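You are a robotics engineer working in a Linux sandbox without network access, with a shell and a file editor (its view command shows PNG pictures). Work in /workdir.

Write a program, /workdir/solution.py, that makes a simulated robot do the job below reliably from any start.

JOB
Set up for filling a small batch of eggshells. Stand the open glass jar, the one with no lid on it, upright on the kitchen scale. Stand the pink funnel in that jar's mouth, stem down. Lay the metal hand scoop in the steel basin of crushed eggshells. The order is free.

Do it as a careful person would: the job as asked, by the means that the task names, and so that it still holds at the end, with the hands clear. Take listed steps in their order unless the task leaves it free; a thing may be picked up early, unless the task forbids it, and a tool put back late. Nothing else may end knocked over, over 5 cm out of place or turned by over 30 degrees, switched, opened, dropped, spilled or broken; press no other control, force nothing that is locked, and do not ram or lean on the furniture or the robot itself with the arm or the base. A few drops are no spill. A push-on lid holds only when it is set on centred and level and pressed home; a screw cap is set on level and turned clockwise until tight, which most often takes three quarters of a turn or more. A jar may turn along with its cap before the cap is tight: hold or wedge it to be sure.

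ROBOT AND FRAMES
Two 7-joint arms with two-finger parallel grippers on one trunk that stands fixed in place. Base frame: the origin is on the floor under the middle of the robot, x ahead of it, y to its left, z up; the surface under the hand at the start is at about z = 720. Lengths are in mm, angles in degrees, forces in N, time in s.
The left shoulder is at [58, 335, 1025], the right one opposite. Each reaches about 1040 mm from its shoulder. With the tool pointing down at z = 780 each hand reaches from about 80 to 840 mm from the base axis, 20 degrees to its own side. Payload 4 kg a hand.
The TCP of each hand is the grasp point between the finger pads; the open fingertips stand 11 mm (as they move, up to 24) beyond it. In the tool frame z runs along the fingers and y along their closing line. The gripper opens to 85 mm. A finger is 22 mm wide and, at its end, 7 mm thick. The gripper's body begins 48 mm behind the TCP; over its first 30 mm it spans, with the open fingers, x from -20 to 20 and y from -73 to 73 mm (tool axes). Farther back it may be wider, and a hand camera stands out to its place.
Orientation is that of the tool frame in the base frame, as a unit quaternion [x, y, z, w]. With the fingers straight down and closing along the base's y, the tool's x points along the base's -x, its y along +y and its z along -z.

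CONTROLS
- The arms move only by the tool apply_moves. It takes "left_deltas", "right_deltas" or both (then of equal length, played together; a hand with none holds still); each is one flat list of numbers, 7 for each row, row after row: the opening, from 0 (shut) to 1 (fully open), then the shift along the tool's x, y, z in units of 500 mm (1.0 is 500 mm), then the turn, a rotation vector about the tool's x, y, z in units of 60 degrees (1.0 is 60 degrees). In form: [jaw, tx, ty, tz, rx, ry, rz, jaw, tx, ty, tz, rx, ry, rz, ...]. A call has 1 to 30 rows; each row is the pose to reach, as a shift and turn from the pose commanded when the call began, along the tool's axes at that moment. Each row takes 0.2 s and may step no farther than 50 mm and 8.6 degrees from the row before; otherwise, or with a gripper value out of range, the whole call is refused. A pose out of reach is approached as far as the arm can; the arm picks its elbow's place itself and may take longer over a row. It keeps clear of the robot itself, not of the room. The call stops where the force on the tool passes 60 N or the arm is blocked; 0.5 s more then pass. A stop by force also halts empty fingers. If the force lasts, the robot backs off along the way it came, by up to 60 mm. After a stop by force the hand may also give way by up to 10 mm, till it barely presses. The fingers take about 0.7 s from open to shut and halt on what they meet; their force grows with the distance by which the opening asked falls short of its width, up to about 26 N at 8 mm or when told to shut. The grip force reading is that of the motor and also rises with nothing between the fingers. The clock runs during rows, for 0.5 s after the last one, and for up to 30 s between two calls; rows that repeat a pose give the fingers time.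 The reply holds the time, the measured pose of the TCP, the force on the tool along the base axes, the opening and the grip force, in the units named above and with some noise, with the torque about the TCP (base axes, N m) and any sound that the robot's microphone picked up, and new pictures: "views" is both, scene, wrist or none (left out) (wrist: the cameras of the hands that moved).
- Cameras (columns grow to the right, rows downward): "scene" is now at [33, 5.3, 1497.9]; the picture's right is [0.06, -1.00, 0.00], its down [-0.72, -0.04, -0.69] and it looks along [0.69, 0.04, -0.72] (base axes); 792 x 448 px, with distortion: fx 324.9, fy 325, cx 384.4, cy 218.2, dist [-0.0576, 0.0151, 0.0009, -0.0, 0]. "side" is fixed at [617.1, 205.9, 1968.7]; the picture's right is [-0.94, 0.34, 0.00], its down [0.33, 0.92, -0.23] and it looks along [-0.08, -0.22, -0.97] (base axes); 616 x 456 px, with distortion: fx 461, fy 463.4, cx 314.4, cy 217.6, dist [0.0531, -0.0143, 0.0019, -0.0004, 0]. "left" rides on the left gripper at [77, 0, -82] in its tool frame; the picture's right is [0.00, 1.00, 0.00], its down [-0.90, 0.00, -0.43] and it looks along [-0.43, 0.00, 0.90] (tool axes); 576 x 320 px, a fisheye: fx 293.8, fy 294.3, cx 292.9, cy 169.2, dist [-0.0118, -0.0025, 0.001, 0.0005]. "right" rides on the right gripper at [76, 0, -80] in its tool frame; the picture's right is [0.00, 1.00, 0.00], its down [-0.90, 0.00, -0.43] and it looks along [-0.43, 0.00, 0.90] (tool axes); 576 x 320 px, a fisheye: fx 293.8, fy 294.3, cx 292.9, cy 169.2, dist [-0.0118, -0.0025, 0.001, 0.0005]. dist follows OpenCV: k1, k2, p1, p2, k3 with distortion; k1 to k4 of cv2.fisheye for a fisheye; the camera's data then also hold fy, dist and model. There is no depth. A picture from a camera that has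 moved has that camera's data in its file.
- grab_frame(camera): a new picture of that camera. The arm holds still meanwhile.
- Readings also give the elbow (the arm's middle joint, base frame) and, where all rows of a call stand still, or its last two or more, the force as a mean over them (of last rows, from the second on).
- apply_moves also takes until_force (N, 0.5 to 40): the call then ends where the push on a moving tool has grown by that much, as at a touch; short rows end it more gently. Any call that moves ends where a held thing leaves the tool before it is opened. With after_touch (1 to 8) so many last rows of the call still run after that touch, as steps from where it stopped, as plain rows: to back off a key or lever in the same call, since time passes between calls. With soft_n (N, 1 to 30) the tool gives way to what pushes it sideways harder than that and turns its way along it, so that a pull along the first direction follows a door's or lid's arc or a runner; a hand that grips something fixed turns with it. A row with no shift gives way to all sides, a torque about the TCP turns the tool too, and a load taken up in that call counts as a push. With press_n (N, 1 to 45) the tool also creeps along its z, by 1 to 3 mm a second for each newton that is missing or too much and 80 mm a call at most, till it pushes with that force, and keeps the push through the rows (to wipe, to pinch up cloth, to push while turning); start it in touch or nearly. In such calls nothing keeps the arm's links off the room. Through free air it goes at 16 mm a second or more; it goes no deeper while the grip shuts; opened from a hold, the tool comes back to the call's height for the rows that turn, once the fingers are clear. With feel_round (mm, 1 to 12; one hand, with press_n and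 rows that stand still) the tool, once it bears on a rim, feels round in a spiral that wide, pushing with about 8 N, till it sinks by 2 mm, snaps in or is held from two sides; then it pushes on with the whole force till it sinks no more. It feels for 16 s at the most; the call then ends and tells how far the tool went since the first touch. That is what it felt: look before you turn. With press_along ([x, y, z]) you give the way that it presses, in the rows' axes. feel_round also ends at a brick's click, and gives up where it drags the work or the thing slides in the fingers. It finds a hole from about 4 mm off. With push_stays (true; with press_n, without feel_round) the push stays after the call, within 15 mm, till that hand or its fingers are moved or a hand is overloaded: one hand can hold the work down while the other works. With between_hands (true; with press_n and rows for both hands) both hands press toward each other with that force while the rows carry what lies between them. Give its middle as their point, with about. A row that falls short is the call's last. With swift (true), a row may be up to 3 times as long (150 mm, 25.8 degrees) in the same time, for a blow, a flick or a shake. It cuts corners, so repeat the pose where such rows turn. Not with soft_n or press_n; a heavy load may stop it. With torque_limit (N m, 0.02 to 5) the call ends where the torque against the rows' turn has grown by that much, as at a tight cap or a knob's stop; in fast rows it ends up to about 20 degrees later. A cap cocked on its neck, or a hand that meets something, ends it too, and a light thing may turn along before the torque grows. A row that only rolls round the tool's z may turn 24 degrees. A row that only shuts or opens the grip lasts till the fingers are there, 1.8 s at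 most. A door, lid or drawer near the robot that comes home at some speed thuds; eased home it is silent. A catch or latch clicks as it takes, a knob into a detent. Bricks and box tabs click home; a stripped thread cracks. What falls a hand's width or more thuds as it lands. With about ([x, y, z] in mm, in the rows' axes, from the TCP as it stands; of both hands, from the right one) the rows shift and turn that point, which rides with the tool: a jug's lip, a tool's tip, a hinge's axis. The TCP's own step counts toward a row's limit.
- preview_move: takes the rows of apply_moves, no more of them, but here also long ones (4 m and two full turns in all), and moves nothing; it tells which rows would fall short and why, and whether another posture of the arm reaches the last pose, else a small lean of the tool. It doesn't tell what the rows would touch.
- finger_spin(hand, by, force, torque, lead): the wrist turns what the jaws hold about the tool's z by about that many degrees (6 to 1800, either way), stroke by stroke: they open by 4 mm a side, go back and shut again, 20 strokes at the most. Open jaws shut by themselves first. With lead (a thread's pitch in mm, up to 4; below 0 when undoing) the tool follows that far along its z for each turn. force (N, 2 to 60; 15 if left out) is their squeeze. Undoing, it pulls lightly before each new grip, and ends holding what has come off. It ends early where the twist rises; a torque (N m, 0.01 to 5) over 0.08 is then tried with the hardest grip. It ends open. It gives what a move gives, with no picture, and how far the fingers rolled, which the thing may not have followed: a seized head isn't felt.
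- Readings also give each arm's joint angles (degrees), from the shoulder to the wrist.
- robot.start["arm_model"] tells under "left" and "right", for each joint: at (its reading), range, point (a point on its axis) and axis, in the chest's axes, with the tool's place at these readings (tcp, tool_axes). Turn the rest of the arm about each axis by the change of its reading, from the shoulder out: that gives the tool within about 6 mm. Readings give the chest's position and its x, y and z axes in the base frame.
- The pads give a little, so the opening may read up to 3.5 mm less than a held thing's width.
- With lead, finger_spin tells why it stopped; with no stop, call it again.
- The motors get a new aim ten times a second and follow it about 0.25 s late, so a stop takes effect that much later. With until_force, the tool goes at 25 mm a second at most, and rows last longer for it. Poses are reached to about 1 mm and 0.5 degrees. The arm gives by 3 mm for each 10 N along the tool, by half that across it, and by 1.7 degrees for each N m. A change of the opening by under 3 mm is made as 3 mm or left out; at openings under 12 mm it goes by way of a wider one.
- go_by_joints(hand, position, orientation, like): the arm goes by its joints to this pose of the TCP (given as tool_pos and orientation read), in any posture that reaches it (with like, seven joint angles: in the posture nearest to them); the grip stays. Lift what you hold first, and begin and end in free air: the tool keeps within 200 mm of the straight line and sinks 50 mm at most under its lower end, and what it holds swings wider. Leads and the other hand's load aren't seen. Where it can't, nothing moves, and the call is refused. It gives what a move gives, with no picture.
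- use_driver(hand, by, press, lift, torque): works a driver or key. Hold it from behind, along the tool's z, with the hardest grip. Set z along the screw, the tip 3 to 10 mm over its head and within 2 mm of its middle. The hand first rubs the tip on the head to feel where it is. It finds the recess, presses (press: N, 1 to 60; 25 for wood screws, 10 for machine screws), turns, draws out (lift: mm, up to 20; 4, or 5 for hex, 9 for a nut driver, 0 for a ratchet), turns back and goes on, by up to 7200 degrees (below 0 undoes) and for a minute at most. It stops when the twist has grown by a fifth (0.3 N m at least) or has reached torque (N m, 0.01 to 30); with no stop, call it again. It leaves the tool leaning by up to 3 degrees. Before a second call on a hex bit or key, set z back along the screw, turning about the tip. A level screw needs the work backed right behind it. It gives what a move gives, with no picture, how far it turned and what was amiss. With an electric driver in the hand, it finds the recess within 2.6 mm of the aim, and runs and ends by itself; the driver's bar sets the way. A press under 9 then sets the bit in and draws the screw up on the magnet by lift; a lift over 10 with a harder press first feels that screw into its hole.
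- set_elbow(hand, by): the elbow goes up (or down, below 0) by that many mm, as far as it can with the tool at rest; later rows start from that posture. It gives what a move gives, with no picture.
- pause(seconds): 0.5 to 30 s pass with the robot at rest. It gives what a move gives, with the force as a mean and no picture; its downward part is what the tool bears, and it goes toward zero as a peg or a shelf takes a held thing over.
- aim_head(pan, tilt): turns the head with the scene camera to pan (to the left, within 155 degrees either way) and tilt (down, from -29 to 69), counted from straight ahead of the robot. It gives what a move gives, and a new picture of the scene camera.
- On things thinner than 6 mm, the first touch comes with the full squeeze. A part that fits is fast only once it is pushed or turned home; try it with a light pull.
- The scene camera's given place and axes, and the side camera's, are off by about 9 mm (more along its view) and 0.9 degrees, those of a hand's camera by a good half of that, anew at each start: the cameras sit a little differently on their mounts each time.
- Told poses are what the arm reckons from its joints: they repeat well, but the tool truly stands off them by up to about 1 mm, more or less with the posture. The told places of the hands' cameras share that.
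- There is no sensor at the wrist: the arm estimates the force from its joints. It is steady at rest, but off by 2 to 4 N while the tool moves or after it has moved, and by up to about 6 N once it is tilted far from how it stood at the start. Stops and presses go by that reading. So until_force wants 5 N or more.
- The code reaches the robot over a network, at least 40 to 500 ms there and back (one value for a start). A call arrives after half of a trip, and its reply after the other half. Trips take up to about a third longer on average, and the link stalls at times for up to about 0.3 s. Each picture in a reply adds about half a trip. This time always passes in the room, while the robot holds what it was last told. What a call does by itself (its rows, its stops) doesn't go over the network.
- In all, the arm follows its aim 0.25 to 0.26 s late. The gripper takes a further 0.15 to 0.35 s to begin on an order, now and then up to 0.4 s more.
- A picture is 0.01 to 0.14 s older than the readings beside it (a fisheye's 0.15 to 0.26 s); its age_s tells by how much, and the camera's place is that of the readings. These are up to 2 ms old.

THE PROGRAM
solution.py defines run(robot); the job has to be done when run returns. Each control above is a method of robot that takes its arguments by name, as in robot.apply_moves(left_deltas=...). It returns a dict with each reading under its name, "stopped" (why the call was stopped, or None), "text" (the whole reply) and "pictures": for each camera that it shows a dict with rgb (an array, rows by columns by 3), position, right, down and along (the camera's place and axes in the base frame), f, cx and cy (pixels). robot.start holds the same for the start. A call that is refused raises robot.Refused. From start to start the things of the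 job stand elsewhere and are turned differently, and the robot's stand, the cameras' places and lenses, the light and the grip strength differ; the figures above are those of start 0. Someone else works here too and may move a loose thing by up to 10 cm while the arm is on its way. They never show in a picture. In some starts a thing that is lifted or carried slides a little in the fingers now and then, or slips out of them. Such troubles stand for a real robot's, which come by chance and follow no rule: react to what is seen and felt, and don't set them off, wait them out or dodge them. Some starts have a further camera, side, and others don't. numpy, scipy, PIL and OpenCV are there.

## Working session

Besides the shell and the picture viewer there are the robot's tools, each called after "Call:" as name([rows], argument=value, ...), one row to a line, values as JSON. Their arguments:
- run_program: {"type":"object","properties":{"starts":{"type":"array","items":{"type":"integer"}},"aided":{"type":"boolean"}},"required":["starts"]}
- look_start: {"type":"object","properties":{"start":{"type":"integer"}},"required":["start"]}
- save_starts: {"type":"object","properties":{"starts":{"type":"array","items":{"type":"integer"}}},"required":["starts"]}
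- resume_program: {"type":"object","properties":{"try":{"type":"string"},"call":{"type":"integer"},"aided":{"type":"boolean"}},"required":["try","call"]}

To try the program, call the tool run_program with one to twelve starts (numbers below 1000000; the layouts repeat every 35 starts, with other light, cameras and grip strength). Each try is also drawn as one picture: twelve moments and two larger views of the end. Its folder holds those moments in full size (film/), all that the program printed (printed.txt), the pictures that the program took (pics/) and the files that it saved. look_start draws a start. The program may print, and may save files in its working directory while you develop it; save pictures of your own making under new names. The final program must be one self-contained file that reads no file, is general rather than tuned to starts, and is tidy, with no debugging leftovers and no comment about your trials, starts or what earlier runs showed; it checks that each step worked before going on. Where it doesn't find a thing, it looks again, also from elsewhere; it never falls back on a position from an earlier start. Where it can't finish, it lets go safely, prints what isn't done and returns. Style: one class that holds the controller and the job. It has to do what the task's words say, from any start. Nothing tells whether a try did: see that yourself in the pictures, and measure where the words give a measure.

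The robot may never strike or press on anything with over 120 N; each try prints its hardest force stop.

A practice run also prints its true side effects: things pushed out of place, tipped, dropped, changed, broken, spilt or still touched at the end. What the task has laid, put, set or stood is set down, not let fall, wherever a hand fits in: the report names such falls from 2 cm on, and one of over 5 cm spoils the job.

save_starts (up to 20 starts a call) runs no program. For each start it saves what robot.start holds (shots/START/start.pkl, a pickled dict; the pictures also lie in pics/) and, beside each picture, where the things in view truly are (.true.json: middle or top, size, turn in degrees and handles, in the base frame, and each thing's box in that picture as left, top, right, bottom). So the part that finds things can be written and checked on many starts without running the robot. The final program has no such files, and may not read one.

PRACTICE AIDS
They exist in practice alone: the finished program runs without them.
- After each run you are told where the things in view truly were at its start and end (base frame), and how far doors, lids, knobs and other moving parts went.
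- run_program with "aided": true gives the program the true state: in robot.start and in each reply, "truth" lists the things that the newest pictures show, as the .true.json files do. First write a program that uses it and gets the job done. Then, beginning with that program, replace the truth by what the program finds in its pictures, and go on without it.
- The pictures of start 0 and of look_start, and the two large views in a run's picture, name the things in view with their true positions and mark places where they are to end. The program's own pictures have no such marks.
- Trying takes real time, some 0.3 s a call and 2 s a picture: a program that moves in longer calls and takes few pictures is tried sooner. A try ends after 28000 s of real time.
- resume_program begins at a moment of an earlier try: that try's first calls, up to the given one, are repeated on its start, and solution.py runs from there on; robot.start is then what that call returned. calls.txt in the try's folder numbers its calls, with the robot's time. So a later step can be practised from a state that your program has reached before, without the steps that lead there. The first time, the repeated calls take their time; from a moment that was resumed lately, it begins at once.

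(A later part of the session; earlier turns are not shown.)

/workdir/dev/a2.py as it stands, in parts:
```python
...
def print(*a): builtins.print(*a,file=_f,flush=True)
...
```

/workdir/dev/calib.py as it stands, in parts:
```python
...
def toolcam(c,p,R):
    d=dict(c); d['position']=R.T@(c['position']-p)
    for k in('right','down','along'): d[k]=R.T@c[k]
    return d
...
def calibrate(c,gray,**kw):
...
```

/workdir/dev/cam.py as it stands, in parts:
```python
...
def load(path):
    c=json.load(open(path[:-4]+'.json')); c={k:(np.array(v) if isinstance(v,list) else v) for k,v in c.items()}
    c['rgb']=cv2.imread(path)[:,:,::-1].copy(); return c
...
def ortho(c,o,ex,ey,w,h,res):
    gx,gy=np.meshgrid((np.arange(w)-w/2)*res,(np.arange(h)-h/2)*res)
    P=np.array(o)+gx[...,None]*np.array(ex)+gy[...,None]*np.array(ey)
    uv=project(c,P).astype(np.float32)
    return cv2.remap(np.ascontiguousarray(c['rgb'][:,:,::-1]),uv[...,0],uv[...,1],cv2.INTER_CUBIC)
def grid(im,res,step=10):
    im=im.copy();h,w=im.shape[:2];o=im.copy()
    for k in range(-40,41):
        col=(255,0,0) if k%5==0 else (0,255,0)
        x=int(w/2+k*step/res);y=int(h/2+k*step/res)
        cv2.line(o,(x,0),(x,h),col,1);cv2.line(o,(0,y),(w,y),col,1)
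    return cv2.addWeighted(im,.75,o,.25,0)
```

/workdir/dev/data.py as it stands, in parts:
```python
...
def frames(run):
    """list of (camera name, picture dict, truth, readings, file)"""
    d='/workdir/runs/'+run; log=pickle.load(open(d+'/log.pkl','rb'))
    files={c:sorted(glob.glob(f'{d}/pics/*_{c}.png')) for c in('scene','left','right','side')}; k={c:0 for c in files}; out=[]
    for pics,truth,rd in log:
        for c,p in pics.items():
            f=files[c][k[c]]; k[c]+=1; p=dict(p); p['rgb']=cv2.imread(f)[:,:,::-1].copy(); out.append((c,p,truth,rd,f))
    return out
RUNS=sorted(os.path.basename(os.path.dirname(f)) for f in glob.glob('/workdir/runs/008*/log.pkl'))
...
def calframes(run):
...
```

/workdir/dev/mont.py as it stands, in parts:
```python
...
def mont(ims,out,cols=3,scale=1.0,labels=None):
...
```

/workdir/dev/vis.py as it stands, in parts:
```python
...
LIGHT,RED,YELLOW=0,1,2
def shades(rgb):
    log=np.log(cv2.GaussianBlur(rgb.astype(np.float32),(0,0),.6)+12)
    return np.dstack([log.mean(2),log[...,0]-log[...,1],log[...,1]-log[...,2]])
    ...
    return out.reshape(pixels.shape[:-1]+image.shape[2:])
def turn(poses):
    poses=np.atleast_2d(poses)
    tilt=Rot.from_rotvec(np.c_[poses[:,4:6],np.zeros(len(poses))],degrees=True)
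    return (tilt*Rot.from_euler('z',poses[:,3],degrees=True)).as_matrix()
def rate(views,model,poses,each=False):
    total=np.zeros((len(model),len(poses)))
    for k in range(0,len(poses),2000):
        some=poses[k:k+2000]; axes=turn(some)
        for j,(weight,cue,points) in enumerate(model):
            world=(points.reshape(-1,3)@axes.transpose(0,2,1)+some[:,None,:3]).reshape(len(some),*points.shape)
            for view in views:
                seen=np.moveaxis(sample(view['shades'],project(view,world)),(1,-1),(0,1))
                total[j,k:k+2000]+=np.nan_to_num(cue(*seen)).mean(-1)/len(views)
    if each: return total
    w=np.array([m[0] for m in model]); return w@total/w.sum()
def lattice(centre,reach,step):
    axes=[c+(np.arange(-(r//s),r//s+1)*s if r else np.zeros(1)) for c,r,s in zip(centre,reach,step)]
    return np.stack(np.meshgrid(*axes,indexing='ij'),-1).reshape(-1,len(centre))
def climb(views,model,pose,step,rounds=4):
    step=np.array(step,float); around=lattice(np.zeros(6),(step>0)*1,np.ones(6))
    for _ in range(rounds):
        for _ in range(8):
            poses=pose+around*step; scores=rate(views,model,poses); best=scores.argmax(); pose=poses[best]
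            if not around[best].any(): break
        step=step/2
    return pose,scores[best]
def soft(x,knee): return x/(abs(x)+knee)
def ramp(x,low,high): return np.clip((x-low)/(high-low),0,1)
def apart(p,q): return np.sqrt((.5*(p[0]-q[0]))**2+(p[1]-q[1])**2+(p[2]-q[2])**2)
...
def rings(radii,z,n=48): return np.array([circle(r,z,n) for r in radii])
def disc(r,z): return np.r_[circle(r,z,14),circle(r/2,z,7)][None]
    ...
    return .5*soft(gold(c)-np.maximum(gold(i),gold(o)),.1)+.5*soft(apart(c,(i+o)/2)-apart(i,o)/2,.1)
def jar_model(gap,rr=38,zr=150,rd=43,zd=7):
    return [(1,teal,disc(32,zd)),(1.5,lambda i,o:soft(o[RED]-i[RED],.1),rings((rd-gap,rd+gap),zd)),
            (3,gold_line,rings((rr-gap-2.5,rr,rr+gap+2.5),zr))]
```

```bash
cd /workdir && cat > dev/tj2.py <<'EOF'
from data import *; from vis import *; import time
from calib import toolcam,calibrate
np.set_printoptions(precision=1,suppress=True,linewidth=180)
for r in RUNS:
    F=frames(r); R=[f for f in F if f[0]=='right']; V=[]
    def pose(rd): return np.array(rd['right_tool_pos']),Rot.from_quat(rd['right_orientation']).as_matrix()
    for i in (0,1,2,4):
        c,p,t,rd,f=R[i]; v,res,sc=calibrate(toolcam(p,*pose(rd)),p['rgb'].max(2)); V.append(v)
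    c,p,t,rd,f=R[1]; mx=np.max([R[i][1]['rgb'].max(2) for i in(0,1,2,4)],0); V.append(calibrate(toolcam(p,*pose(rd)),mx)[0])
    o=[]
    for v in (V[0],V[1],V[-1]):
        c,p,t,rd,f=R[5]; p=dict(p); P,M=pose(rd); p['position']=p['position']+M@v[:3]; Q=M@Rot.from_rotvec(v[3:],degrees=True).as_matrix()@M.T
        for k in('right','down','along'): p[k]=Q@p[k]
        p['shades']=shades(p['rgb']); j=np.r_[t['strained jar']['centre'][:2],720,0,0,0]
        q,s=climb([p],jar_model(1.5,38,146,46.5,10)[2:],j,[2,2,2,0,0,0],4); o+= [(q-j)[:3]]
    print(r[-2:],*o,'|',V[0],V[-1], 'held',t['strained jar']['centre'][:2])
EOF
cd dev && time python3 tj2.py
```

```text
14 [ 1.   1.2 -3.5] [-0.2 -0.2 -4.5] [-0.2 -0.2 -4.5] | [12.3  1.2 -3.1 -0.1 -0.  -0. ] [11.1  2.6 -3.6 -0.1 -0.   0. ] held [414.0, -295.0]
15 [-1.8 -2.2 -4.8] [-0.8 -1.2 -2.8] [-0.2 -1.  -2.5] | [ 4.1 -4.4  2.3  0.3 -0.   0. ] [ 5.1 -5.5  2.7  0.3  0.   0.1] held [374.0, -246.0]
16 [ 0.  -1.8 -3.2] [-1.  -0.5 -2.8] [-1.  -0.5 -3. ] | [ 0.9 -0.3  5.9  0.3 -0.  -0.6] [ 0.2 -1.9  5.4  0.2  0.  -0.7] held [406.0, -292.0]
17 [1.8 1.5 0. ] [ 1.2  0.  -0.2] [ 1.2  0.  -0.2] | [ 2.8 -1.7  6.9 -0.1  0.1 -0.2] [ 2.4  0.1  7.1 -0.  -0.  -0. ] held [684.0, -307.0]
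18 [-1.  -1.2 -3.8] [-1.2  0.5 -4.8] [-1.2  0.5 -4.5] | [ 3.6  2.2 -8.9 -0.8 -0.2 -0.1] [ 3.7  1.2 -7.9 -0.5 -0.4  0. ] held [490.0, -335.0]
19 [ 0.8 -1.  -0.2] [ 1.5 -0.5  0. ] [ 1.5 -0.2 -0.2] | [ 8.   1.4 -8.2 -0.   0.   0. ] [ 8.7  1.4 -7.8  0.3 -0.   0.2] held [658.0, -371.0]
20 [-0.2 -0.5 -3.2] [-0.5  0.8 -3.8] [-0.5  0.8 -3.8] | [-0.9 -1.2 -0.6 -0.8 -0.3  0.1] [-0.5 -2.3 -0.2 -0.8 -0.3  0.2] held [366.0, -86.0]
21 [ 3.8  0.8 -0.5] [ 1.8 -0.2 -1. ] [ 1.8 -0.2 -1. ] | [ 6.7 -2.   1.4  0.3  0.1 -0.2] [ 4.8 -1.2  1.1  0.3  0.1 -0.2] held [720.0, -342.0]
24 [ 3.5 -2.2  6.8] [ 1.5 -1.   0. ] [ 1.5 -1.   0. ] | [ 6.8  2.  -6.3 -1.7 -0.2 -0.2] [ 2.6  3.7 -1.  -0.1 -0.1 -0.3] held [709.0, -256.0]
25 [ 0.5 -3.2  0. ] [ 1.2 -1.8  0.2] [ 1.2 -1.8  0.2] | [-1.3 -0.   6.9 -0.4 -0.4 -0.1] [-0.5 -1.3  7.1 -0.3 -0.4 -0.2] held [760.0, -402.0]
27 [-1.8  1.  -4.8] [-0.8  0.2 -5.2] [-0.8  0.2 -5.2] | [-7.8  1.5 14.  -0.1 -0.3 -0.1] [-6.7  2.4 14.6  0.1 -0.3  0.2] held [526.0, -514.0]
29 [ 0.5 -1.5 -1. ] [ 0.  -0.2 -4.5] [ 0.2  0.  -4.8] | [  0.8  -4.8 -11.    0.2  -0.2  -0.1] [ 2.7 -6.4 -8.6  0.4 -0.6 -1. ] held [358.0, -119.0]
real	0m28.334s
user	0m24.765s
sys	0m3.680s
```

```bash
cd /workdir && cat >> dev/vis.py <<'EOF'
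def border(corners,gap,n=8):
    """Points just inside and outside of a polyline that runs anticlockwise as seen from above."""
    corners=np.array(corners,float); t=(np.arange(n)[:,None,None]+.5)/n
    along=np.diff(corners,axis=0); on=corners[:-1]+t*along
    out=np.cross(along,[0,0,1]); out*=gap/np.linalg.norm(out,axis=1)[:,None]
    return np.array([on-out,on+out]).reshape(2,-1,3)
def finger_model(gap,half=42.8,tip=10,w=9.6,th=7):
    t=np.linspace(.15,.85,10)[:,None]; P=[]
    for s in(-1,1):
        C=np.array([[w,s*(half+th),tip],[w,s*half,tip],[-w,s*half,tip],[-w,s*half,tip-30]])
        for a,b,out in zip(C,C[1:],([.9,0,.43],[0,-s,0],[0,-s,0])):
            on=a+(b-a)*t; P.append([on-gap*np.array(out),on+gap*np.array(out)])
    return [(1,lambda i,o:soft(o[LIGHT]-i[LIGHT],1.),np.concatenate(P,1))]
EOF
cat > dev/tc.py <<'EOF'
from data import *; from vis import *; import time
from calib import toolcam,calibrate
np.set_printoptions(precision=1,suppress=True,linewidth=180)
E=[]
for r in RUNS:
    F=frames(r); R=[f for f in F if f[0]=='right']; V=[]
    def pose(rd): return np.array(rd['right_tool_pos']),Rot.from_quat(rd['right_orientation']).as_matrix()
    c,p,t,rd,f=R[1]; tc=toolcam(p,*pose(rd)); o=[]
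    t0=time.time()
    for ids in((0,),(0,1,2,4)):
        tc['shades']=shades(np.max([R[i][1]['rgb'] for i in ids],0))
        L=lattice(np.zeros(6),[18,18,18,0,0,0],[1.5]*6); sc=rate([tc],finger_model(1.5),L)
        q,s=climb([tc],finger_model(.6),L[sc.argmax()],[1,1,1,0,0,0],4); V.append(-q[:3]); o.append(round(s,2))
    t0=time.time()-t0
    for v in V:
        c,p,t,rd,f=R[5]; p=dict(p); P,M=pose(rd); p['position']=p['position']+M@v[:3]
        p['shades']=shades(p['rgb']); j=np.r_[t['strained jar']['centre'][:2],720,0,0,0]
        q,s=climb([p],jar_model(1.5,38,146,46.5,10)[2:],j,[2,2,2,0,0,0],4); o+= [(q-j)[:3]]
    print(r[-2:],*o,'|',V[0],V[-1],round(t0,1)); E.append(o[-1])
print(np.mean(E,0),np.std(E,0))
EOF
cd dev && time python3 tc.py
```

```text
14 0.48 0.51 [-0.2 -0.2 -3.2] [-0.2 -0.2 -3.2] | [10.9  2.6 -3.4] [10.9  2.6 -3.4] 0.6
15 0.5 0.52 [-0.5 -1.2 -2.8] [-1.  -1.5 -3.2] | [ 4.9 -6.1  3.1] [ 4.9 -6.1  3. ] 0.4
16 0.37 0.46 [-0.8  0.  -3. ] [-1.  -0.8 -3.2] | [ 0.1 -1.   5. ] [ 0.1 -1.2  5.9] 0.5
17 0.35 0.52 [ 4.  -2.2  5.5] [ 1.2  0.  -0.8] | [6.5 2.5 2.4] [2.1 0.2 7.5] 0.5
18 0.35 0.48 [-1.5  1.  -6. ] [-2.   1.2 -6. ] | [ 3.4  2.2 -7.9] [ 2.9  2.1 -7.9] 0.5
19 0.34 0.42 [ 1.8 -0.2 -0.5] [ 1.2 -0.2 -1. ] | [ 8.8  0.6 -7.5] [ 8.4  0.6 -7.4] 0.4
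20 0.31 0.39 [-1.2  1.5 -5.8] [-0.8  1.2 -4. ] | [-1.4 -1.6  1.5] [-1.1 -1.1 -0.1] 0.5
21 0.46 0.49 [ 1.8 -0.2 -1.5] [ 1.5 -0.2 -2. ] | [ 4.6 -1.4  1.6] [ 4.4 -1.2  1.9] 0.5
24 0.31 0.44 [ 3.8 -3.   6. ] [ 1.5 -1.  -0.5] | [ 6.1  6.8 -5.9] [ 2.   4.4 -0.8] 0.6
25 0.45 0.53 [ 1.5 -1.8 -0.5] [ 1.5 -1.8 -0.8] | [-1.4 -0.5  6.9] [-1.4 -0.5  7. ] 0.6
27 0.32 0.5 [ 1.  -2.  -2.8] [-0.2  0.2 -2.8] | [-4.9  3.4 11.9] [-7.2  1.9 14.6] 0.4
29 0.34 0.38 [ 0.8 -1.  -3.8] [ 1.5 -0.2 -4. ] | [  1.8  -5.1 -11. ] [ 2.2 -5.5 -8.5] 0.5
[ 0.3 -0.3 -2.6] [1.2 0.9 1.6]
real	0m11.167s
user	0m10.894s
sys	0m0.777s
```

```bash
cd /workdir && cat >> dev/vis.py <<'EOF'
def warm(c): return c[RED]+c[YELLOW]
def steel(c): return ramp(-warm(c),-.55,-.25)*ramp(warm(c),-.3,-.12)*ramp(c[YELLOW],-.14,-.07)*ramp(c[LIGHT],3.2,3.8)
def steel_edge(i,o): return .6*soft(warm(o)-warm(i),.2)+.4*soft(apart(i,o),.2)
def scoop_model(gap,v=None):
    v=v if v is not None else [0,35,8,37,8,35,5,24,-8,8,-20,21,-108,111]
    rim=np.array([[v[11],v[1],v[2]],[-30,v[3],v[4]],[-75,v[5],v[6]],[-95,v[7],v[8]],[v[12],v[9],v[10]]])
    roll=Rot.from_euler('x',v[0],degrees=True).as_matrix()
    rim=np.r_[[[v[11],10,v[2]]],rim]; bowl=np.r_[rim,rim[::-1]*[1,-1,1]]@roll.T
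    side=np.array([[v[13],4,0],[100,9.3,0],[75,9,0],[50,7.3,0],[28,6.8,0]]); handle=np.r_[side[::-1]*[1,-1,1],side]
    inside=np.array([[x,y,-5] for x in(-80,-55,-30,-5) for y in(-20,0,20)]+[[x,0,0] for x in range(30,105,12)],float)
    return [(1,steel,inside[None]),(2,steel_edge,border(bowl,gap,4)),(2,steel_edge,border(handle,gap,4))]
EOF
cat > dev/ts.py <<'EOF'
from data import *; from vis import *; import time
np.set_printoptions(precision=1,suppress=True,linewidth=180)
D=[]
for r in RUNS:
    F=calframes(r); R=[f for f in F if f[0]=='left']
    for i in(1,2,3):
        c,p,t,rd,f=R[i]; p['shades']=shades(p['rgb']); s=t['hand scoop']; D.append([r,i,p,np.r_[s['centre'][:2],745,s['yaw'],0,0],None])
    c,p,t,rd,f=[f for f in F if f[0]=='scene'][1]; p['shades']=shades(p['rgb']); s=t['hand scoop']; D.append([r,'s',p,np.r_[s['centre'][:2],745,s['yaw'],0,0],None])
from scipy.optimize import minimize
v=np.array([0,35,8,37,8,35,5,24,-8,8,-20,21,-108,111.])
for d in D: d[4]=d[3]
for it in range(3):
    m=scoop_model(2.5,v)
    for d in D:
        if d[1]=='s':
            L=lattice(d[3],[36,36,0,0,0,0],[3]*6); d[4]=L[rate([d[2]],scoop_model(4,v),L).argmax()]; d[4]=climb([d[2]],scoop_model(4,v),d[4],[2,2,0,0,0,0],2)[0]
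        elif it: d[4]=climb([d[2]],m,d[3],[1,1,0,0,0,0],2)[0]
    def f(v):
        m=scoop_model(2,v);m2=scoop_model(4,v); return -np.mean([rate([d[2]],(m2 if d[1]=='s' else m)[1:],d[4][None])[0] for d in D])
    r=minimize(f,v,method='Powell',options=dict(maxfev=350,xtol=.3,ftol=1e-3),bounds=[(x-8,x+8) for x in v]); v=r.x; print(v,r.fun)
E=[]
for d in D:
    if d[1]!='s':
        q,s=climb([d[2]],scoop_model(2,v),d[3],[2,2,0,2,0,0],4); E.append(np.r_[(q-d[3])[[0,1,3]],s*10])
print(np.array(E).reshape(12,-1))
EOF
cd dev && time python3 ts.py
```

```text
[   8.    35.9    3.6   38.5    6.5   37.8   -0.8   31.7  -11.1    7.7  -18.9   22.6 -108.2  109.5] -0.4335523258584241
[   9.3   36.7    2.4   39.     7.2   38.6   -0.5   31.3  -11.4    9.5  -19.    22.2 -108.3  109.5] -0.4625905015661071
[   9.6   36.9    1.7   38.9    7.5   38.6   -0.4   32.4  -12.    10.4  -19.1   21.8 -108.4  109.2] -0.4640949049498886
[[ 0.2  1.   0.   6.  -0.8  0.   0.2  5.7 -2.8 -1.   0.2  5. ]
 [ 2.8 -0.5 -1.8  4.4  2.  -1.5 -0.8  4.4  1.8 -3.5 -0.2  4.7]
 [-1.5  1.   0.2  4.9 -0.5  0.2  0.2  5.2 -2.  -0.2  0.8  5.5]
 [-0.2 -0.8 -0.2  4.8 -0.2 -1.5  0.   4.5 -2.5 -1.5  0.   4.5]
 [ 0.8  2.8 -0.8  4.2 -1.5  0.5  2.8  4.8 -1.  -2.2  3.2  5.8]
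 [ 0.  -2.8  0.   4.3  1.8 -1.5  0.2  4.3 -0.2 -1.5 -0.2  5. ]
 [ 0.5  0.2  1.5  5.7  0.2 -0.2  1.2  5.2 -1.5  0.8  1.5  5. ]
 [-1.   0.2 -0.8  4.7 -2.5 -1.2 -0.2  4.6 -4.  -5.5 -0.2  4.7]
 [-0.5  2.   0.   6.3 -2.8  0.5  0.5  6.8  2.8 -6.5 -0.2  3.6]
 [ 1.8 -1.5  0.2  4.7  0.5 -2.   0.   4.9 -1.5 -2.5  0.   4.9]
 [ 2.8  0.  -0.2  5.4  3.   0.2  0.   5.   4.5 -0.8 -0.8  5. ]
 [-1.5 -1.2  1.2  5.8 -2.  -1.8  1.   5.9 -2.5 -2.5  0.8  5.5]]
real	0m30.877s
user	0m29.002s
sys	0m2.025s
```

```bash
cd /workdir && python3 - <<'EOF'
import sys; sys.path.insert(0,'/workdir/dev')
from data import *; from mont import mont; from cam import *
ims=[];im2=[]
for r in RUNS[:10:2]:
    F=calframes(r)
    c,p,t,rd,f=[f for f in F if f[0]=='right'][1]
    ims.append(grid(ortho(p,t['kitchen scale pan']['top'],[0,-1,0],[-1,0,0],320,320,1),1))
    c,p,t,rd,f=[f for f in F if f[0]=='left'][-1]
    im2.append(grid(ortho(p,[*t['steel basin']['centre'][:2],826],[0,-1,0],[-1,0,0],320,320,1.25),1.25))
mont(ims+im2,'/workdir/v.png',5,1)
EOF
```

```text
(no output)
```

View /workdir/v.png

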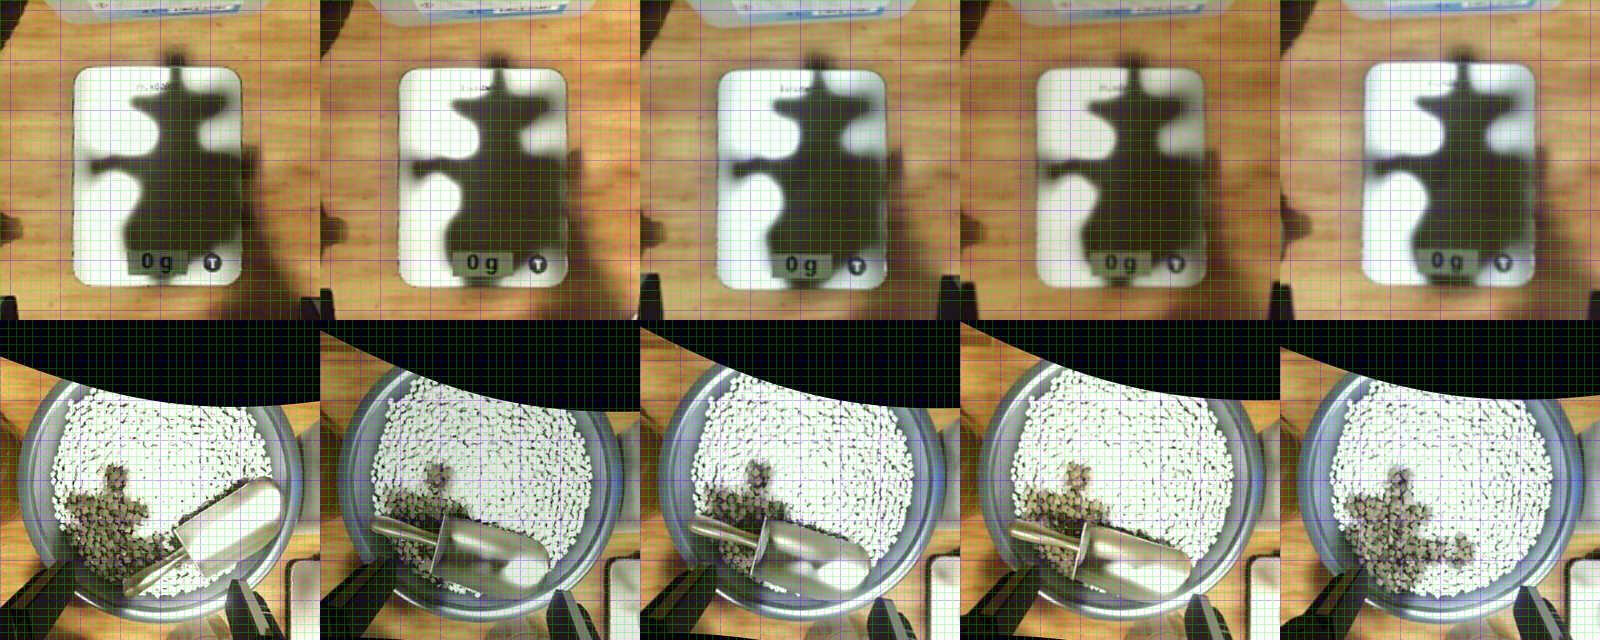

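```bash
cd /workdir && python3 -c "
import json
d=json.load(open('shots/0/pics/000_scene.true.json')); print(d.keys()); print([ (k,v) for k,v in d.items() if k!='things']); print([t['name'] for t in d['things']])"
python3 - <<'EOF'
import re
s=open('/workdir/dev/vis.py').read()
s=s[:s.index('def turn(poses)')]+'''def turn(poses): return Rot.from_euler('ZYX',np.asarray(poses)[...,3:],degrees=True).as_matrix()
'''+s[s.index('def rate('):]
s=s[:s.index('def scoop_model')].replace('rr=38,zr=150,rd=43,zd=7','rr=38,zr=146,rd=46.5,zd=10')+'''
def scoop_model(gap):
    rim=np.array([[22,10,2],[22,37,2],[-30,39,7],[-75,38.5,0],[-95,32,-12],[-108,10,-19]])
    side=np.array([[109,4,0],[100,9.3,0],[75,9,0],[50,7.3,0],[28,6.8,0]])
    inside=np.array([[x,y,-5] for x in(-80,-55,-30,-5) for y in(-20,0,20)]+[[x,0,0] for x in range(30,105,12)],float)
    return [(1,steel,inside[None]),(2,steel_edge,border(np.r_[rim,rim[::-1]*[1,-1,1]],gap,4)),(2,steel_edge,border(np.r_[side[::-1]*[1,-1,1],side],gap,4))]
def scale_model(gap):
    half=np.array([[-127,-72,0],[-115,-84,0],[79,-84,0],[91,-72,0]]); 
    sides=[border([a,b],gap,14) for a,b in(([-115,-84,0],[79,-84,0]),([91,-72,0],[91,72,0]),([79,84,0],[-115,84,0]),([-127,72,0],[-127,-72,0]))]
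    inside=np.array([[x,y,0] for x in range(-110,80,37) for y in(-65,-22,22,65)],float)
    return [(1,steel,inside[None]),(3,steel_edge,np.concatenate(sides,1))]
def chips(c): return ramp(-abs(warm(c)),-.3,-.12)*ramp(c[LIGHT],4.4,5)
def basin_model(gap,v=(179,826,140,812)):
    return [(1,chips,disc(100,-0+830-720)),(1,steel,rings([165],v[1]-720)),(2,steel_edge,rings((v[0]-gap,v[0]+gap),v[1]-720)),
            (2,lambda i,o:soft(i[LIGHT]-o[LIGHT],.3),rings((v[2]-gap-4,v[2]+gap+4),v[3]-720))]
def pink(c): return ramp(c[RED]-3*c[YELLOW],.1,.4)*ramp(-c[YELLOW],-.08,0)*ramp(c[RED],0,.12)
def pink_edge(i,o): return .7*soft(o[YELLOW]-i[YELLOW],.12)+.3*soft(apart(i,o),.2)
def funnel_model(gap,r=67.5):
    return [(1,pink,disc(50,0)),(3,pink_edge,rings((r-gap,r+gap),0,64))]
def search(views,build,poses,gap,step,keep=4):
    model=build(gap)
    if len(poses)>5000:
        first=rate(views,model[:1],poses) ; poses=poses[np.argsort(-first)[:max(5000,len(poses)//8)]]
    scores=rate(views,model,poses); found=[]
    for _ in range(keep):
        best=poses[scores.argmax()]; found.append(climb(views,model,best,step,2))
        scores[(np.linalg.norm(poses[:,:2]-best[:2],axis=1)<30)&(abs((poses[:,3]-best[3]+180)%360-180)<40)]=-9
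    return sorted(found,key=lambda f:-f[1])
'''
open('/workdir/dev/vis.py','w').write(s)
EOF
cat > dev/tscene.py <<'EOF'
from data import *; from vis import *; import time,json
np.set_printoptions(precision=0,suppress=True,linewidth=200)
def truth(s):
    th={}
    for f in glob.glob(f'/workdir/shots/{s%35}/pics/*.true.json'):
        for t in json.load(open(f))['things']: th[t['name']]=t
    return th
for d in sorted(glob.glob('/workdir/runs/00[678]*')):
    s=int(d.split('start')[1]); t=truth(s); p=load(sorted(glob.glob(d+'/pics/*_scene.png'))[1]); p['shades']=shades(p['rgb']); o=[]; t0=time.time()
    for n,b,c,reach,step,tr in(
        ('jar',jar_model,[600,0,720,0,0,0],[350,750,0,0,0,0],[8,8,0,0,0,0],t['strained jar']['centre']),
        ('scale',scale_model,[600,0,738,0,0,0],[350,750,0,10,0,0],[10,10,0,10,0,0],t['kitchen scale pan']['top']),
        ('basin',basin_model,[700,0,720,0,0,0],[350,750,0,0,0,0],[10,10,0,0,0,0],t['steel basin']['centre']),
        ('fun',funnel_model,[600,0,904,0,0,0],[350,750,0,0,0,0],[10,10,0,0,0,0],np.array(t['funnel']['centre'])+[0,12,0]),
        ('scoop',scoop_model,[500,400,745,0,0,9],[250,350,0,175,0,0],[10,10,0,12,0,0],t['hand scoop']['centre'])):
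        L=lattice(c,reach,np.maximum(step,1)); f=search([p],b,L,4,np.array(step)/2)
        q,sc=f[0]; other=[x[1] for x in f if np.linalg.norm(x[0][:2]-q[:2])>40 or abs((x[0][3]-q[3]+180)%360-180)>40]
        o.append(f"{n} {(q[:2]-tr[:2])} {sc:.2f}/{max(other+[0]):.2f}")
    print(s,*o,round((q[3]-t['hand scoop']['yaw']+180)%360-180),round(time.time()-t0,1),flush=True)
EOF
cd dev && time python3 tscene.py
```

```text
dict_keys(['time_s', 'things'])
[('time_s', 0.0)]
['strained jar', 'kitchen scale pan', 'funnel', 'hand scoop', 'steel basin', 'measuring jug']
0 jar [-8. -9.] 0.58/0.21 scale [ -8. -10.] 0.78/0.49 basin [-10. -15.] 0.66/0.00 fun [ -8. -10.] 0.68/0.41 scoop [-0. -6.] 0.74/0.45 1 1.5
1 jar [ 0. 10.] 0.54/0.24 scale [ 7. 10.] 0.75/0.47 basin [12.  8.] 0.56/0.43 fun [ 8. 10.] 0.66/0.40 scoop [12. 16.] 0.73/0.47 0 1.5
2 jar [5. 9.] 0.59/0.21 scale [ 2. 12.] 0.78/0.49 basin [-10.  15.] 0.65/0.45 fun [-5. 12.] 0.68/0.40 scoop [-4. 12.] 0.76/0.44 2 1.6
3 jar [-15.  15.] 0.63/0.24 scale [-13.  10.] 0.80/0.52 basin [-25.   2.] 0.66/0.45 fun [-18.   8.] 0.72/0.43 scoop [-14.   0.] 0.76/0.48 0 1.6
10 jar [ 0. 14.] 0.59/0.20 scale [ 2. 18.] 0.80/0.49 basin [ 0. 18.] 0.62/0.00 fun [ 0. 12.] 0.69/0.36 scoop [ 7. 21.] 0.73/0.45 -2 1.7
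12 jar [-3. 12.] 0.39/0.18 scale [4. 8.] 0.80/0.48 basin [5. 2.] 0.65/0.43 fun [8. 8.] 0.68/0.43 scoop [20.  8.] 0.65/0.43 0 1.6
13 jar [-5. -5.] 0.61/0.23 scale [-3. -2.] 0.75/0.49 basin [ 0. -2.] 0.60/0.00 fun [-2.  0.] 0.64/0.38 scoop [5. 5.] 0.67/0.45 0 1.6
4 jar [-3.  6.] 0.56/0.22 scale [-6.  8.] 0.81/0.55 basin [-15.   8.] 0.66/0.45 fun [-10.   5.] 0.70/0.42 scoop [-12.   6.] 0.74/0.46 2 1.5
5 jar [-1.  5.] 0.51/0.20 scale [-6. 10.] 0.80/0.50 basin [-18.   5.] 0.66/0.44 fun [-8.  8.] 0.70/0.41 scoop [-6. -1.] 0.69/0.44 0 1.6
6 jar [23. -6.] 0.62/0.20 scale [14.  2.] 0.68/0.47 basin [10. 15.] 0.57/0.44 fun [15. 10.] 0.62/0.00 scoop [ 5. 12.] 0.74/0.41 0 1.6
7 jar [  3. -32.] 0.66/0.24 scale [  4. -20.] 0.74/0.47 basin [ 28. -15.] 0.52/0.44 fun [ 10. -12.] 0.67/0.37 scoop [ 8. -8.] 0.73/0.44 0 1.6
8 jar [ 5. -2.] 0.51/0.17 scale [ 2. -5.] 0.79/0.48 basin [-15. -10.] 0.64/0.00 fun [-5. -8.] 0.70/0.43 scoop [ -8. -18.] 0.63/0.42 -2 1.6
14 jar [ 8. -1.] 0.63/0.21 scale [12.  0.] 0.78/0.48 basin [12.  0.] 0.61/0.00 fun [10.  2.] 0.67/0.39 scoop [21.  4.] 0.61/0.39 0 1.5
15 jar [-12. -20.] 0.62/0.25 scale [ -8. -20.] 0.77/0.52 basin [ -8. -18.] 0.63/0.45 fun [ -2. -10.] 0.64/0.40 scoop [-2. -5.] 0.74/0.48 -2 1.6
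16 jar [0. 8.] 0.57/0.20 scale [-6.  8.] 0.79/0.48 basin [-15.   5.] 0.67/0.45 fun [-8.  8.] 0.69/0.42 scoop [-1.  4.] 0.71/0.43 2 1.6
17 jar [ 22. -11.] 0.67/0.20 scale [20. -8.] 0.75/0.48 basin [18. -5.] 0.58/0.46 fun [18. -2.] 0.65/0.39 scoop [25.  2.] 0.69/0.44 -2 1.6
18 jar [-8. 17.] 0.60/0.19 scale [-8. 15.] 0.78/0.53 basin [-12.  12.] 0.64/0.44 fun [-8. 10.] 0.69/0.42 scoop [-6. 16.] 0.75/0.42 1 1.5
19 jar [ 0. -7.] 0.54/0.20 scale [-6. -2.] 0.71/0.46 basin [0. 0.] 0.55/0.00 fun [-8.  0.] 0.65/0.39 scoop [-6.  3.] 0.72/0.46 2 1.7
20 jar [ -8. -12.] 0.53/0.24 scale [-13. -12.] 0.81/0.51 basin [-28. -15.] 0.67/0.45 fun [-15. -10.] 0.72/0.43 scoop [-14. -16.] 0.74/0.43 1 1.6
21 jar [ 30. -22.] 0.53/0.23 scale [ 32. -10.] 0.64/0.45 basin [62.  0.] 0.50/0.49 fun [25. -2.] 0.62/0.00 scoop [22. 12.] 0.74/0.41 1 1.6
24 jar [ 1. -6.] 0.56/0.20 scale [ 2. -2.] 0.75/0.48 basin [12. -2.] 0.55/0.00 fun [2. 0.] 0.68/0.42 scoop [8. 4.] 0.75/0.39 -1 1.6
25 jar [ -2. -24.] 0.49/0.24 scale [ -8. -18.] 0.75/0.47 basin [-10. -18.] 0.63/0.44 fun [ -8. -12.] 0.67/0.40 scoop [ -2. -14.] 0.68/0.38 0 1.5
27 jar [0. 4.] 0.62/0.21 scale [ 4. 12.] 0.75/0.48 basin [10. 18.] 0.59/0.00 fun [10. 18.] 0.63/0.38 scoop [15. 28.] 0.73/0.42 1 1.5
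29 jar [7. 4.] 0.55/0.20 scale [4. 8.] 0.75/0.50 basin [-5. 12.] 0.63/0.44 fun [-2.  8.] 0.68/0.41 scoop [-2.  6.] 0.66/0.44 3 1.6
real	0m39.157s
user	0m36.961s
sys	0m3.271s
```

```bash
cd /workdir && cat > dev/tf.py <<'EOF'
from data import *; from vis import *; import time
np.set_printoptions(precision=0,suppress=True,linewidth=200)
def way(a): return np.array([np.cos(np.radians(a)),np.sin(np.radians(a)),0])
for r in RUNS:
    F=calframes(r); R=[f for f in F if f[0]=='right']; o=[]
    for i in(10,11,12,14,15,16,17,18):
        c,p,t,rd,f=R[i]; p['shades']=shades(p['rgb']); s=t['funnel']
        c=np.array(s['centre'])-11.5*way(s['yaw']); j=np.r_[c[:2],c[2]+70.5,0,0,0]
        q=climb([p],funnel_model(3)[1:],j,[4,4,4,0,2,2],2)[0]; q,sc=climb([p],funnel_model(1.2)[1:],q,[2,2,2,0,1,1],4)
        mid=q[:3]-70.5*turn(q)[:,2]
        o.append(f"{mid-c} {np.hypot(*q[4:]):.0f}/{s['tilt']}")
    print(r[-2:],*o,flush=True)
EOF
cd dev && time python3 tf.py
```

```text
14 [ 6. -3. 11.] 2/0 [ 4. -0.  6.] 2/0 [ 2. -4.  8.] 2/0 [4. 2. 3.] 3/4 [2. 1. 1.] 4/4 [ 3.  2. -0.] 3/3 [-1. -1.  4.] 5/3 [ 2. 10.  7.] 4/3
15 [ 0. -5. 11.] 1/0 [-1. -4.  7.] 2/0 [-0. -5.  7.] 1/0 [-1. -2.  4.] 4/4 [-4.  1.  3.] 5/4 [-5. -0.  3.] 6/3 [-3. -5.  7.] 7/4 [-5. 10.  9.] 10/4
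16 [ 1. -6. 11.] 1/0 [ 1. -6.  7.] 1/0 [ 1. -5.  5.] 1/0 [ 2. -1.  2.] 3/4 [ 0. -1. -1.] 4/4 [-2. -2.  1.] 4/2 [-4. -3.  3.] 6/3 [2. 4. 5.] 3/3
17 [ 6. -4. 10.] 3/0 [ 4. -4.  8.] 2/0 [ 3. -2.  8.] 1/0 [4. 4. 0.] 2/4 [-1. -1.  2.] 5/4 [ 2.  1. -1.] 2/3 [-3. -1.  4.] 6/3 [-0. 11.  7.] 5/3
18 [ 2. -4. 11.] 2/0 [ 1. -5.  9.] 1/0 [ 1. -6.  9.] 1/0 [2. 2. 1.] 2/4 [-2. -1.  1.] 5/4 [-3. -1.  3.] 4/2 [-7. -3.  6.] 6/3 [7. 2. 7.] 7/3
19 [ 0. -7. 11.] 4/0 [ 2. -6.  8.] 2/0 [-0. -6.  9.] 3/0 [ 5.  2. -2.] 3/4 [-1.  1. -2.] 4/4 [-3. -1.  2.] 4/2 [-6. -2.  4.] 6/3 [-7.  8.  8.] 11/3
20 [ 2. -5. 12.] 2/0 [ 1. -4.  7.] 2/0 [ 0. -5.  7.] 1/0 [4. 0. 0.] 4/4 [-3. -1.  2.] 5/4 [-3. -0.  2.] 6/4 [-5.  0.  3.] 6/4 [ 1. -3. 12.] 6/4
21 [ 6. -4. 11.] 2/0 [ 5. -4.  8.] 1/0 [ 5. -4.  6.] 2/0 [ 5.  5. -1.] 1/4 [ 3. -0. -1.] 4/4 [ 1. -0.  1.] 3/2 [ 4.  0. -2.] 2/3 [5. 4. 5.] 2/3
24 [  5. -10.  15.] 1/0 [  4. -10.  12.] 0/0 [  6. -15.  13.] 4/0 [ 5. -1.  5.] 4/4 [ 2. -4.  1.] 5/4 [-2. -6.  6.] 5/1 [ -1. -10.   6.] 5/2 [ 8. -7.  5.] 7/2
25 [ 3. -6. 13.] 2/0 [ 1. -6.  7.] 1/0 [ 2. -1.  6.] 5/0 [-1. -6.  8.] 6/4 [-2. -3.  2.] 4/4 [-2. -2.  1.] 2/2 [-0. -1. -2.] 2/1 [ 5. -3.  6.] 6/1
27 [ 2. -3. 10.] 2/0 [-0. -3.  7.] 1/0 [-0. -3.  6.] 1/0 [ 4.  3. -1.] 3/4 [ 5. -3.  5.] 4/3 [-3.  0.  2.] 5/3 [-6.  1.  4.] 7/3 [ 6.  3. 11.] 5/3
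29 [ 1. -4. 13.] 1/0 [ 2. -6. 11.] 0/0 [ 1. -5.  9.] 1/0 [ 0. -7.  9.] 6/4 [ 1.  1. -1.] 4/4 [-3. -5.  5.] 3/2 [-6. -1.  5.] 5/2 [4. 0. 9.] 4/2
real	0m23.314s
user	0m20.408s
sys	0m2.960s
```

```bash
cd /workdir && python3 - <<'EOF'
import sys; sys.path.insert(0,'/workdir/dev')
from data import *; from mont import mont; from cam import *
ims=[]
def way(a): return np.array([np.cos(np.radians(a)),np.sin(np.radians(a)),0])
for r in ['008_start17']:
    F=calframes(r); R=[f for f in F if f[0]=='right']
    for i,z in ((10,904),(12,904),(12,826),(10,826)):
        c,p,t,rd,f=R[i]; s=t['funnel']; c=np.array(s['centre'])-11.5*way(s['yaw']); print(s,p['position'])
        ims.append(grid(ortho(p,[*c[:2],z],[0,-1,0],[-1,0,0],400,400,.5),.5))
mont(ims,'/workdir/v.png',4,1)
EOF
```

```text
{'name': 'funnel', 'centre': [560.0, 108.0, 834.0], 'size': [158.0, 135.0, 141.0], 'yaw': -90.0, 'tilt': 0, 'foot_top_z': [763.0, 904.0]} [ 566.04818641   19.44684007 1115.92890356]
{'name': 'funnel', 'centre': [560.0, 108.0, 834.0], 'size': [158.0, 135.0, 141.0], 'yaw': -90.0, 'tilt': 0, 'foot_top_z': [763.0, 904.0]} [ 566.30019836   19.67719887 1027.00298862]
{'name': 'funnel', 'centre': [560.0, 108.0, 834.0], 'size': [158.0, 135.0, 141.0], 'yaw': -90.0, 'tilt': 0, 'foot_top_z': [763.0, 904.0]} [ 566.30019836   19.67719887 1027.00298862]
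{'name': 'funnel', 'centre': [560.0, 108.0, 834.0], 'size': [158.0, 135.0, 141.0], 'yaw': -90.0, 'tilt': 0, 'foot_top_z': [763.0, 904.0]} [ 566.04818641   19.44684007 1115.92890356]
```

View /workdir/v.png

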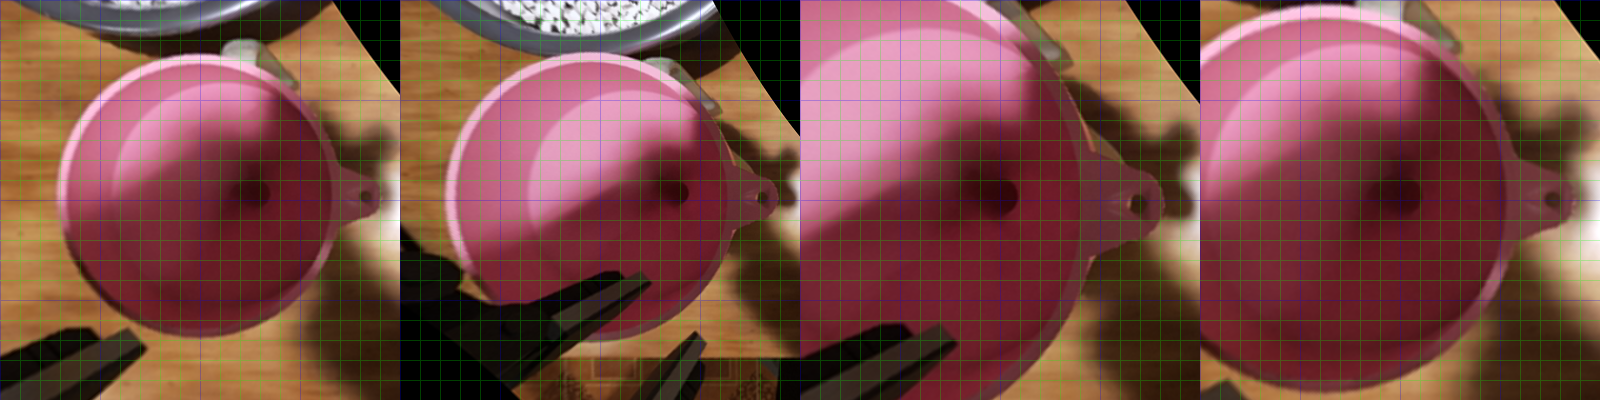

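```bash
cd /workdir && python3 - <<'EOF'
s=open('/workdir/dev/vis.py').read()
a=s.index('def funnel_model'); b=s.index('def search')
s=s[:a]+'''def funnel_model(gap,r=70.5,zt=-77,rt=10):
    return [(1,pink,disc(50,0)),(3,pink_edge,rings((r-gap,r+gap),0,64)),(1,lambda i,o:soft(o[LIGHT]-i[LIGHT],.3),rings((rt-gap-1,rt+gap+1),zt,16))]
'''+s[b:]
open('/workdir/dev/vis.py','w').write(s)
EOF
cd dev && sed -i 's/for i in(10,11,12,14,15,16,17,18)/for i in(10,12,14,15,17,18)/' tf.py && time python3 tf.py
```

```text
14 [5. 1. 2.] 1/0 [ 4. -0.  3.] 1/0 [ 2. -4.  5.] 5/4 [ 2. -3. -2.] 6/4 [ 2.  1. -3.] 4/3 [1. 3. 3.] 5/3
15 [-1. -2.  3.] 0/0 [-2. -3.  3.] 2/0 [-2. -5.  4.] 5/4 [-3. -4.  3.] 6/4 [-3. -3.  3.] 8/4 [-4. -2.  4.] 8/4
16 [ 1. -3.  3.] 0/0 [ 1. -3.  1.] 0/0 [-0. -7.  4.] 4/4 [-1. -3. -4.] 2/4 [-1. -2. -3.] 5/3 [ 6.  5. -4.] 4/3
17 [ 4. -1.  1.] 1/0 [2. 0. 5.] 0/0 [ 0. -4.  6.] 6/4 [ 0.  0. -2.] 5/4 [ 1.  1. -3.] 4/3 [ 4. 12. -2.] 5/3
18 [ 1. -2.  3.] 1/0 [-1. -3.  5.] 4/0 [-0. -5.  4.] 5/4 [-1. -1. -2.] 4/4 [-2. -1. -3.] 4/3 [-4. -3.  5.] 7/3
19 [-0. -1.  1.] 0/0 [-1. -2.  4.] 3/0 [ 1. -2.  0.] 7/4 [-0. -2. -5.] 2/4 [-2. -1. -4.] 5/3 [-2. -3. -5.] 6/3
20 [ 1. -1.  3.] 1/0 [-0. -2.  2.] 1/0 [-1. -6.  4.] 2/4 [-3.  0. -2.] 5/4 [-2. -2.  3.] 7/4 [5. 5. 2.] 5/4
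21 [ 4. -0.  3.] 0/0 [ 3. -1.  2.] 1/0 [ 1. -5.  6.] 7/4 [ 1. -0. -2.] 5/4 [ 3.  0. -4.] 4/3 [ 5. 10. -4.] 5/3
24 [ 3. -8.  7.] 2/0 [ 4. -7.  8.] 1/0 [ 3. -8.  9.] 9/4 [ 0. -7.  1.] 2/4 [-1. -6.  0.] 5/2 [ 4. -3. -4.] 5/2
25 [ 2. -2.  4.] 1/0 [ 1. -2.  4.] 1/0 [-0. -4.  3.] 5/4 [-2. -1. -0.] 5/4 [-2. -2. -2.] 4/1 [-1. -3. -3.] 5/1
27 [ 1. -1.  3.] 0/0 [-1. -1.  3.] 1/0 [-2. -4.  2.] 2/4 [-4. -5.  9.] 7/3 [-3. -1.  3.] 7/3 [ 4.  6. -3.] 4/3
29 [-0. -2.  4.] 0/0 [-0. -5.  7.] 5/0 [ 1. -4.  4.] 5/4 [-0. -5.  3.] 8/4 [-1. -1. -2.] 3/2 [-0. -1.  2.] 5/2
real	0m20.296s
user	0m18.188s
sys	0m2.243s
```

```bash
cd /workdir && python3 - <<'EOF'
import sys; sys.path.insert(0,'/workdir/dev')
from data import *; from mont import mont; from cam import *
from vis import shades
ims=[]
for r in ['008_start15','008_start17','008_start19','008_start25']:
    F=calframes(r)
    c,p,t,rd,f=[f for f in F if f[0]=='left'][-1]
    L=shades(p['rgb'])[...,0]; G=cv2.GaussianBlur(abs(L-cv2.medianBlur(L,5)),(0,0),3)
    G2=cv2.GaussianBlur(cv2.morphologyEx(L,cv2.MORPH_BLACKHAT,np.ones((5,5))),(0,0),3)
    ims+=[p['rgb'][:,:,::-1].copy(),cv2.cvtColor(np.clip(G*5000,0,255).astype('uint8'),8)]
    c,p,t,rd,f=[f for f in F if f[0]=='scene'][-1]
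    ims.append(ortho(p,[*t['steel basin']['centre'][:2],826],[0,-1,0],[-1,0,0],400,320,1.25))
mont(ims,'/workdir/v.png',3,.8)
EOF
```

```text
(no output)
```

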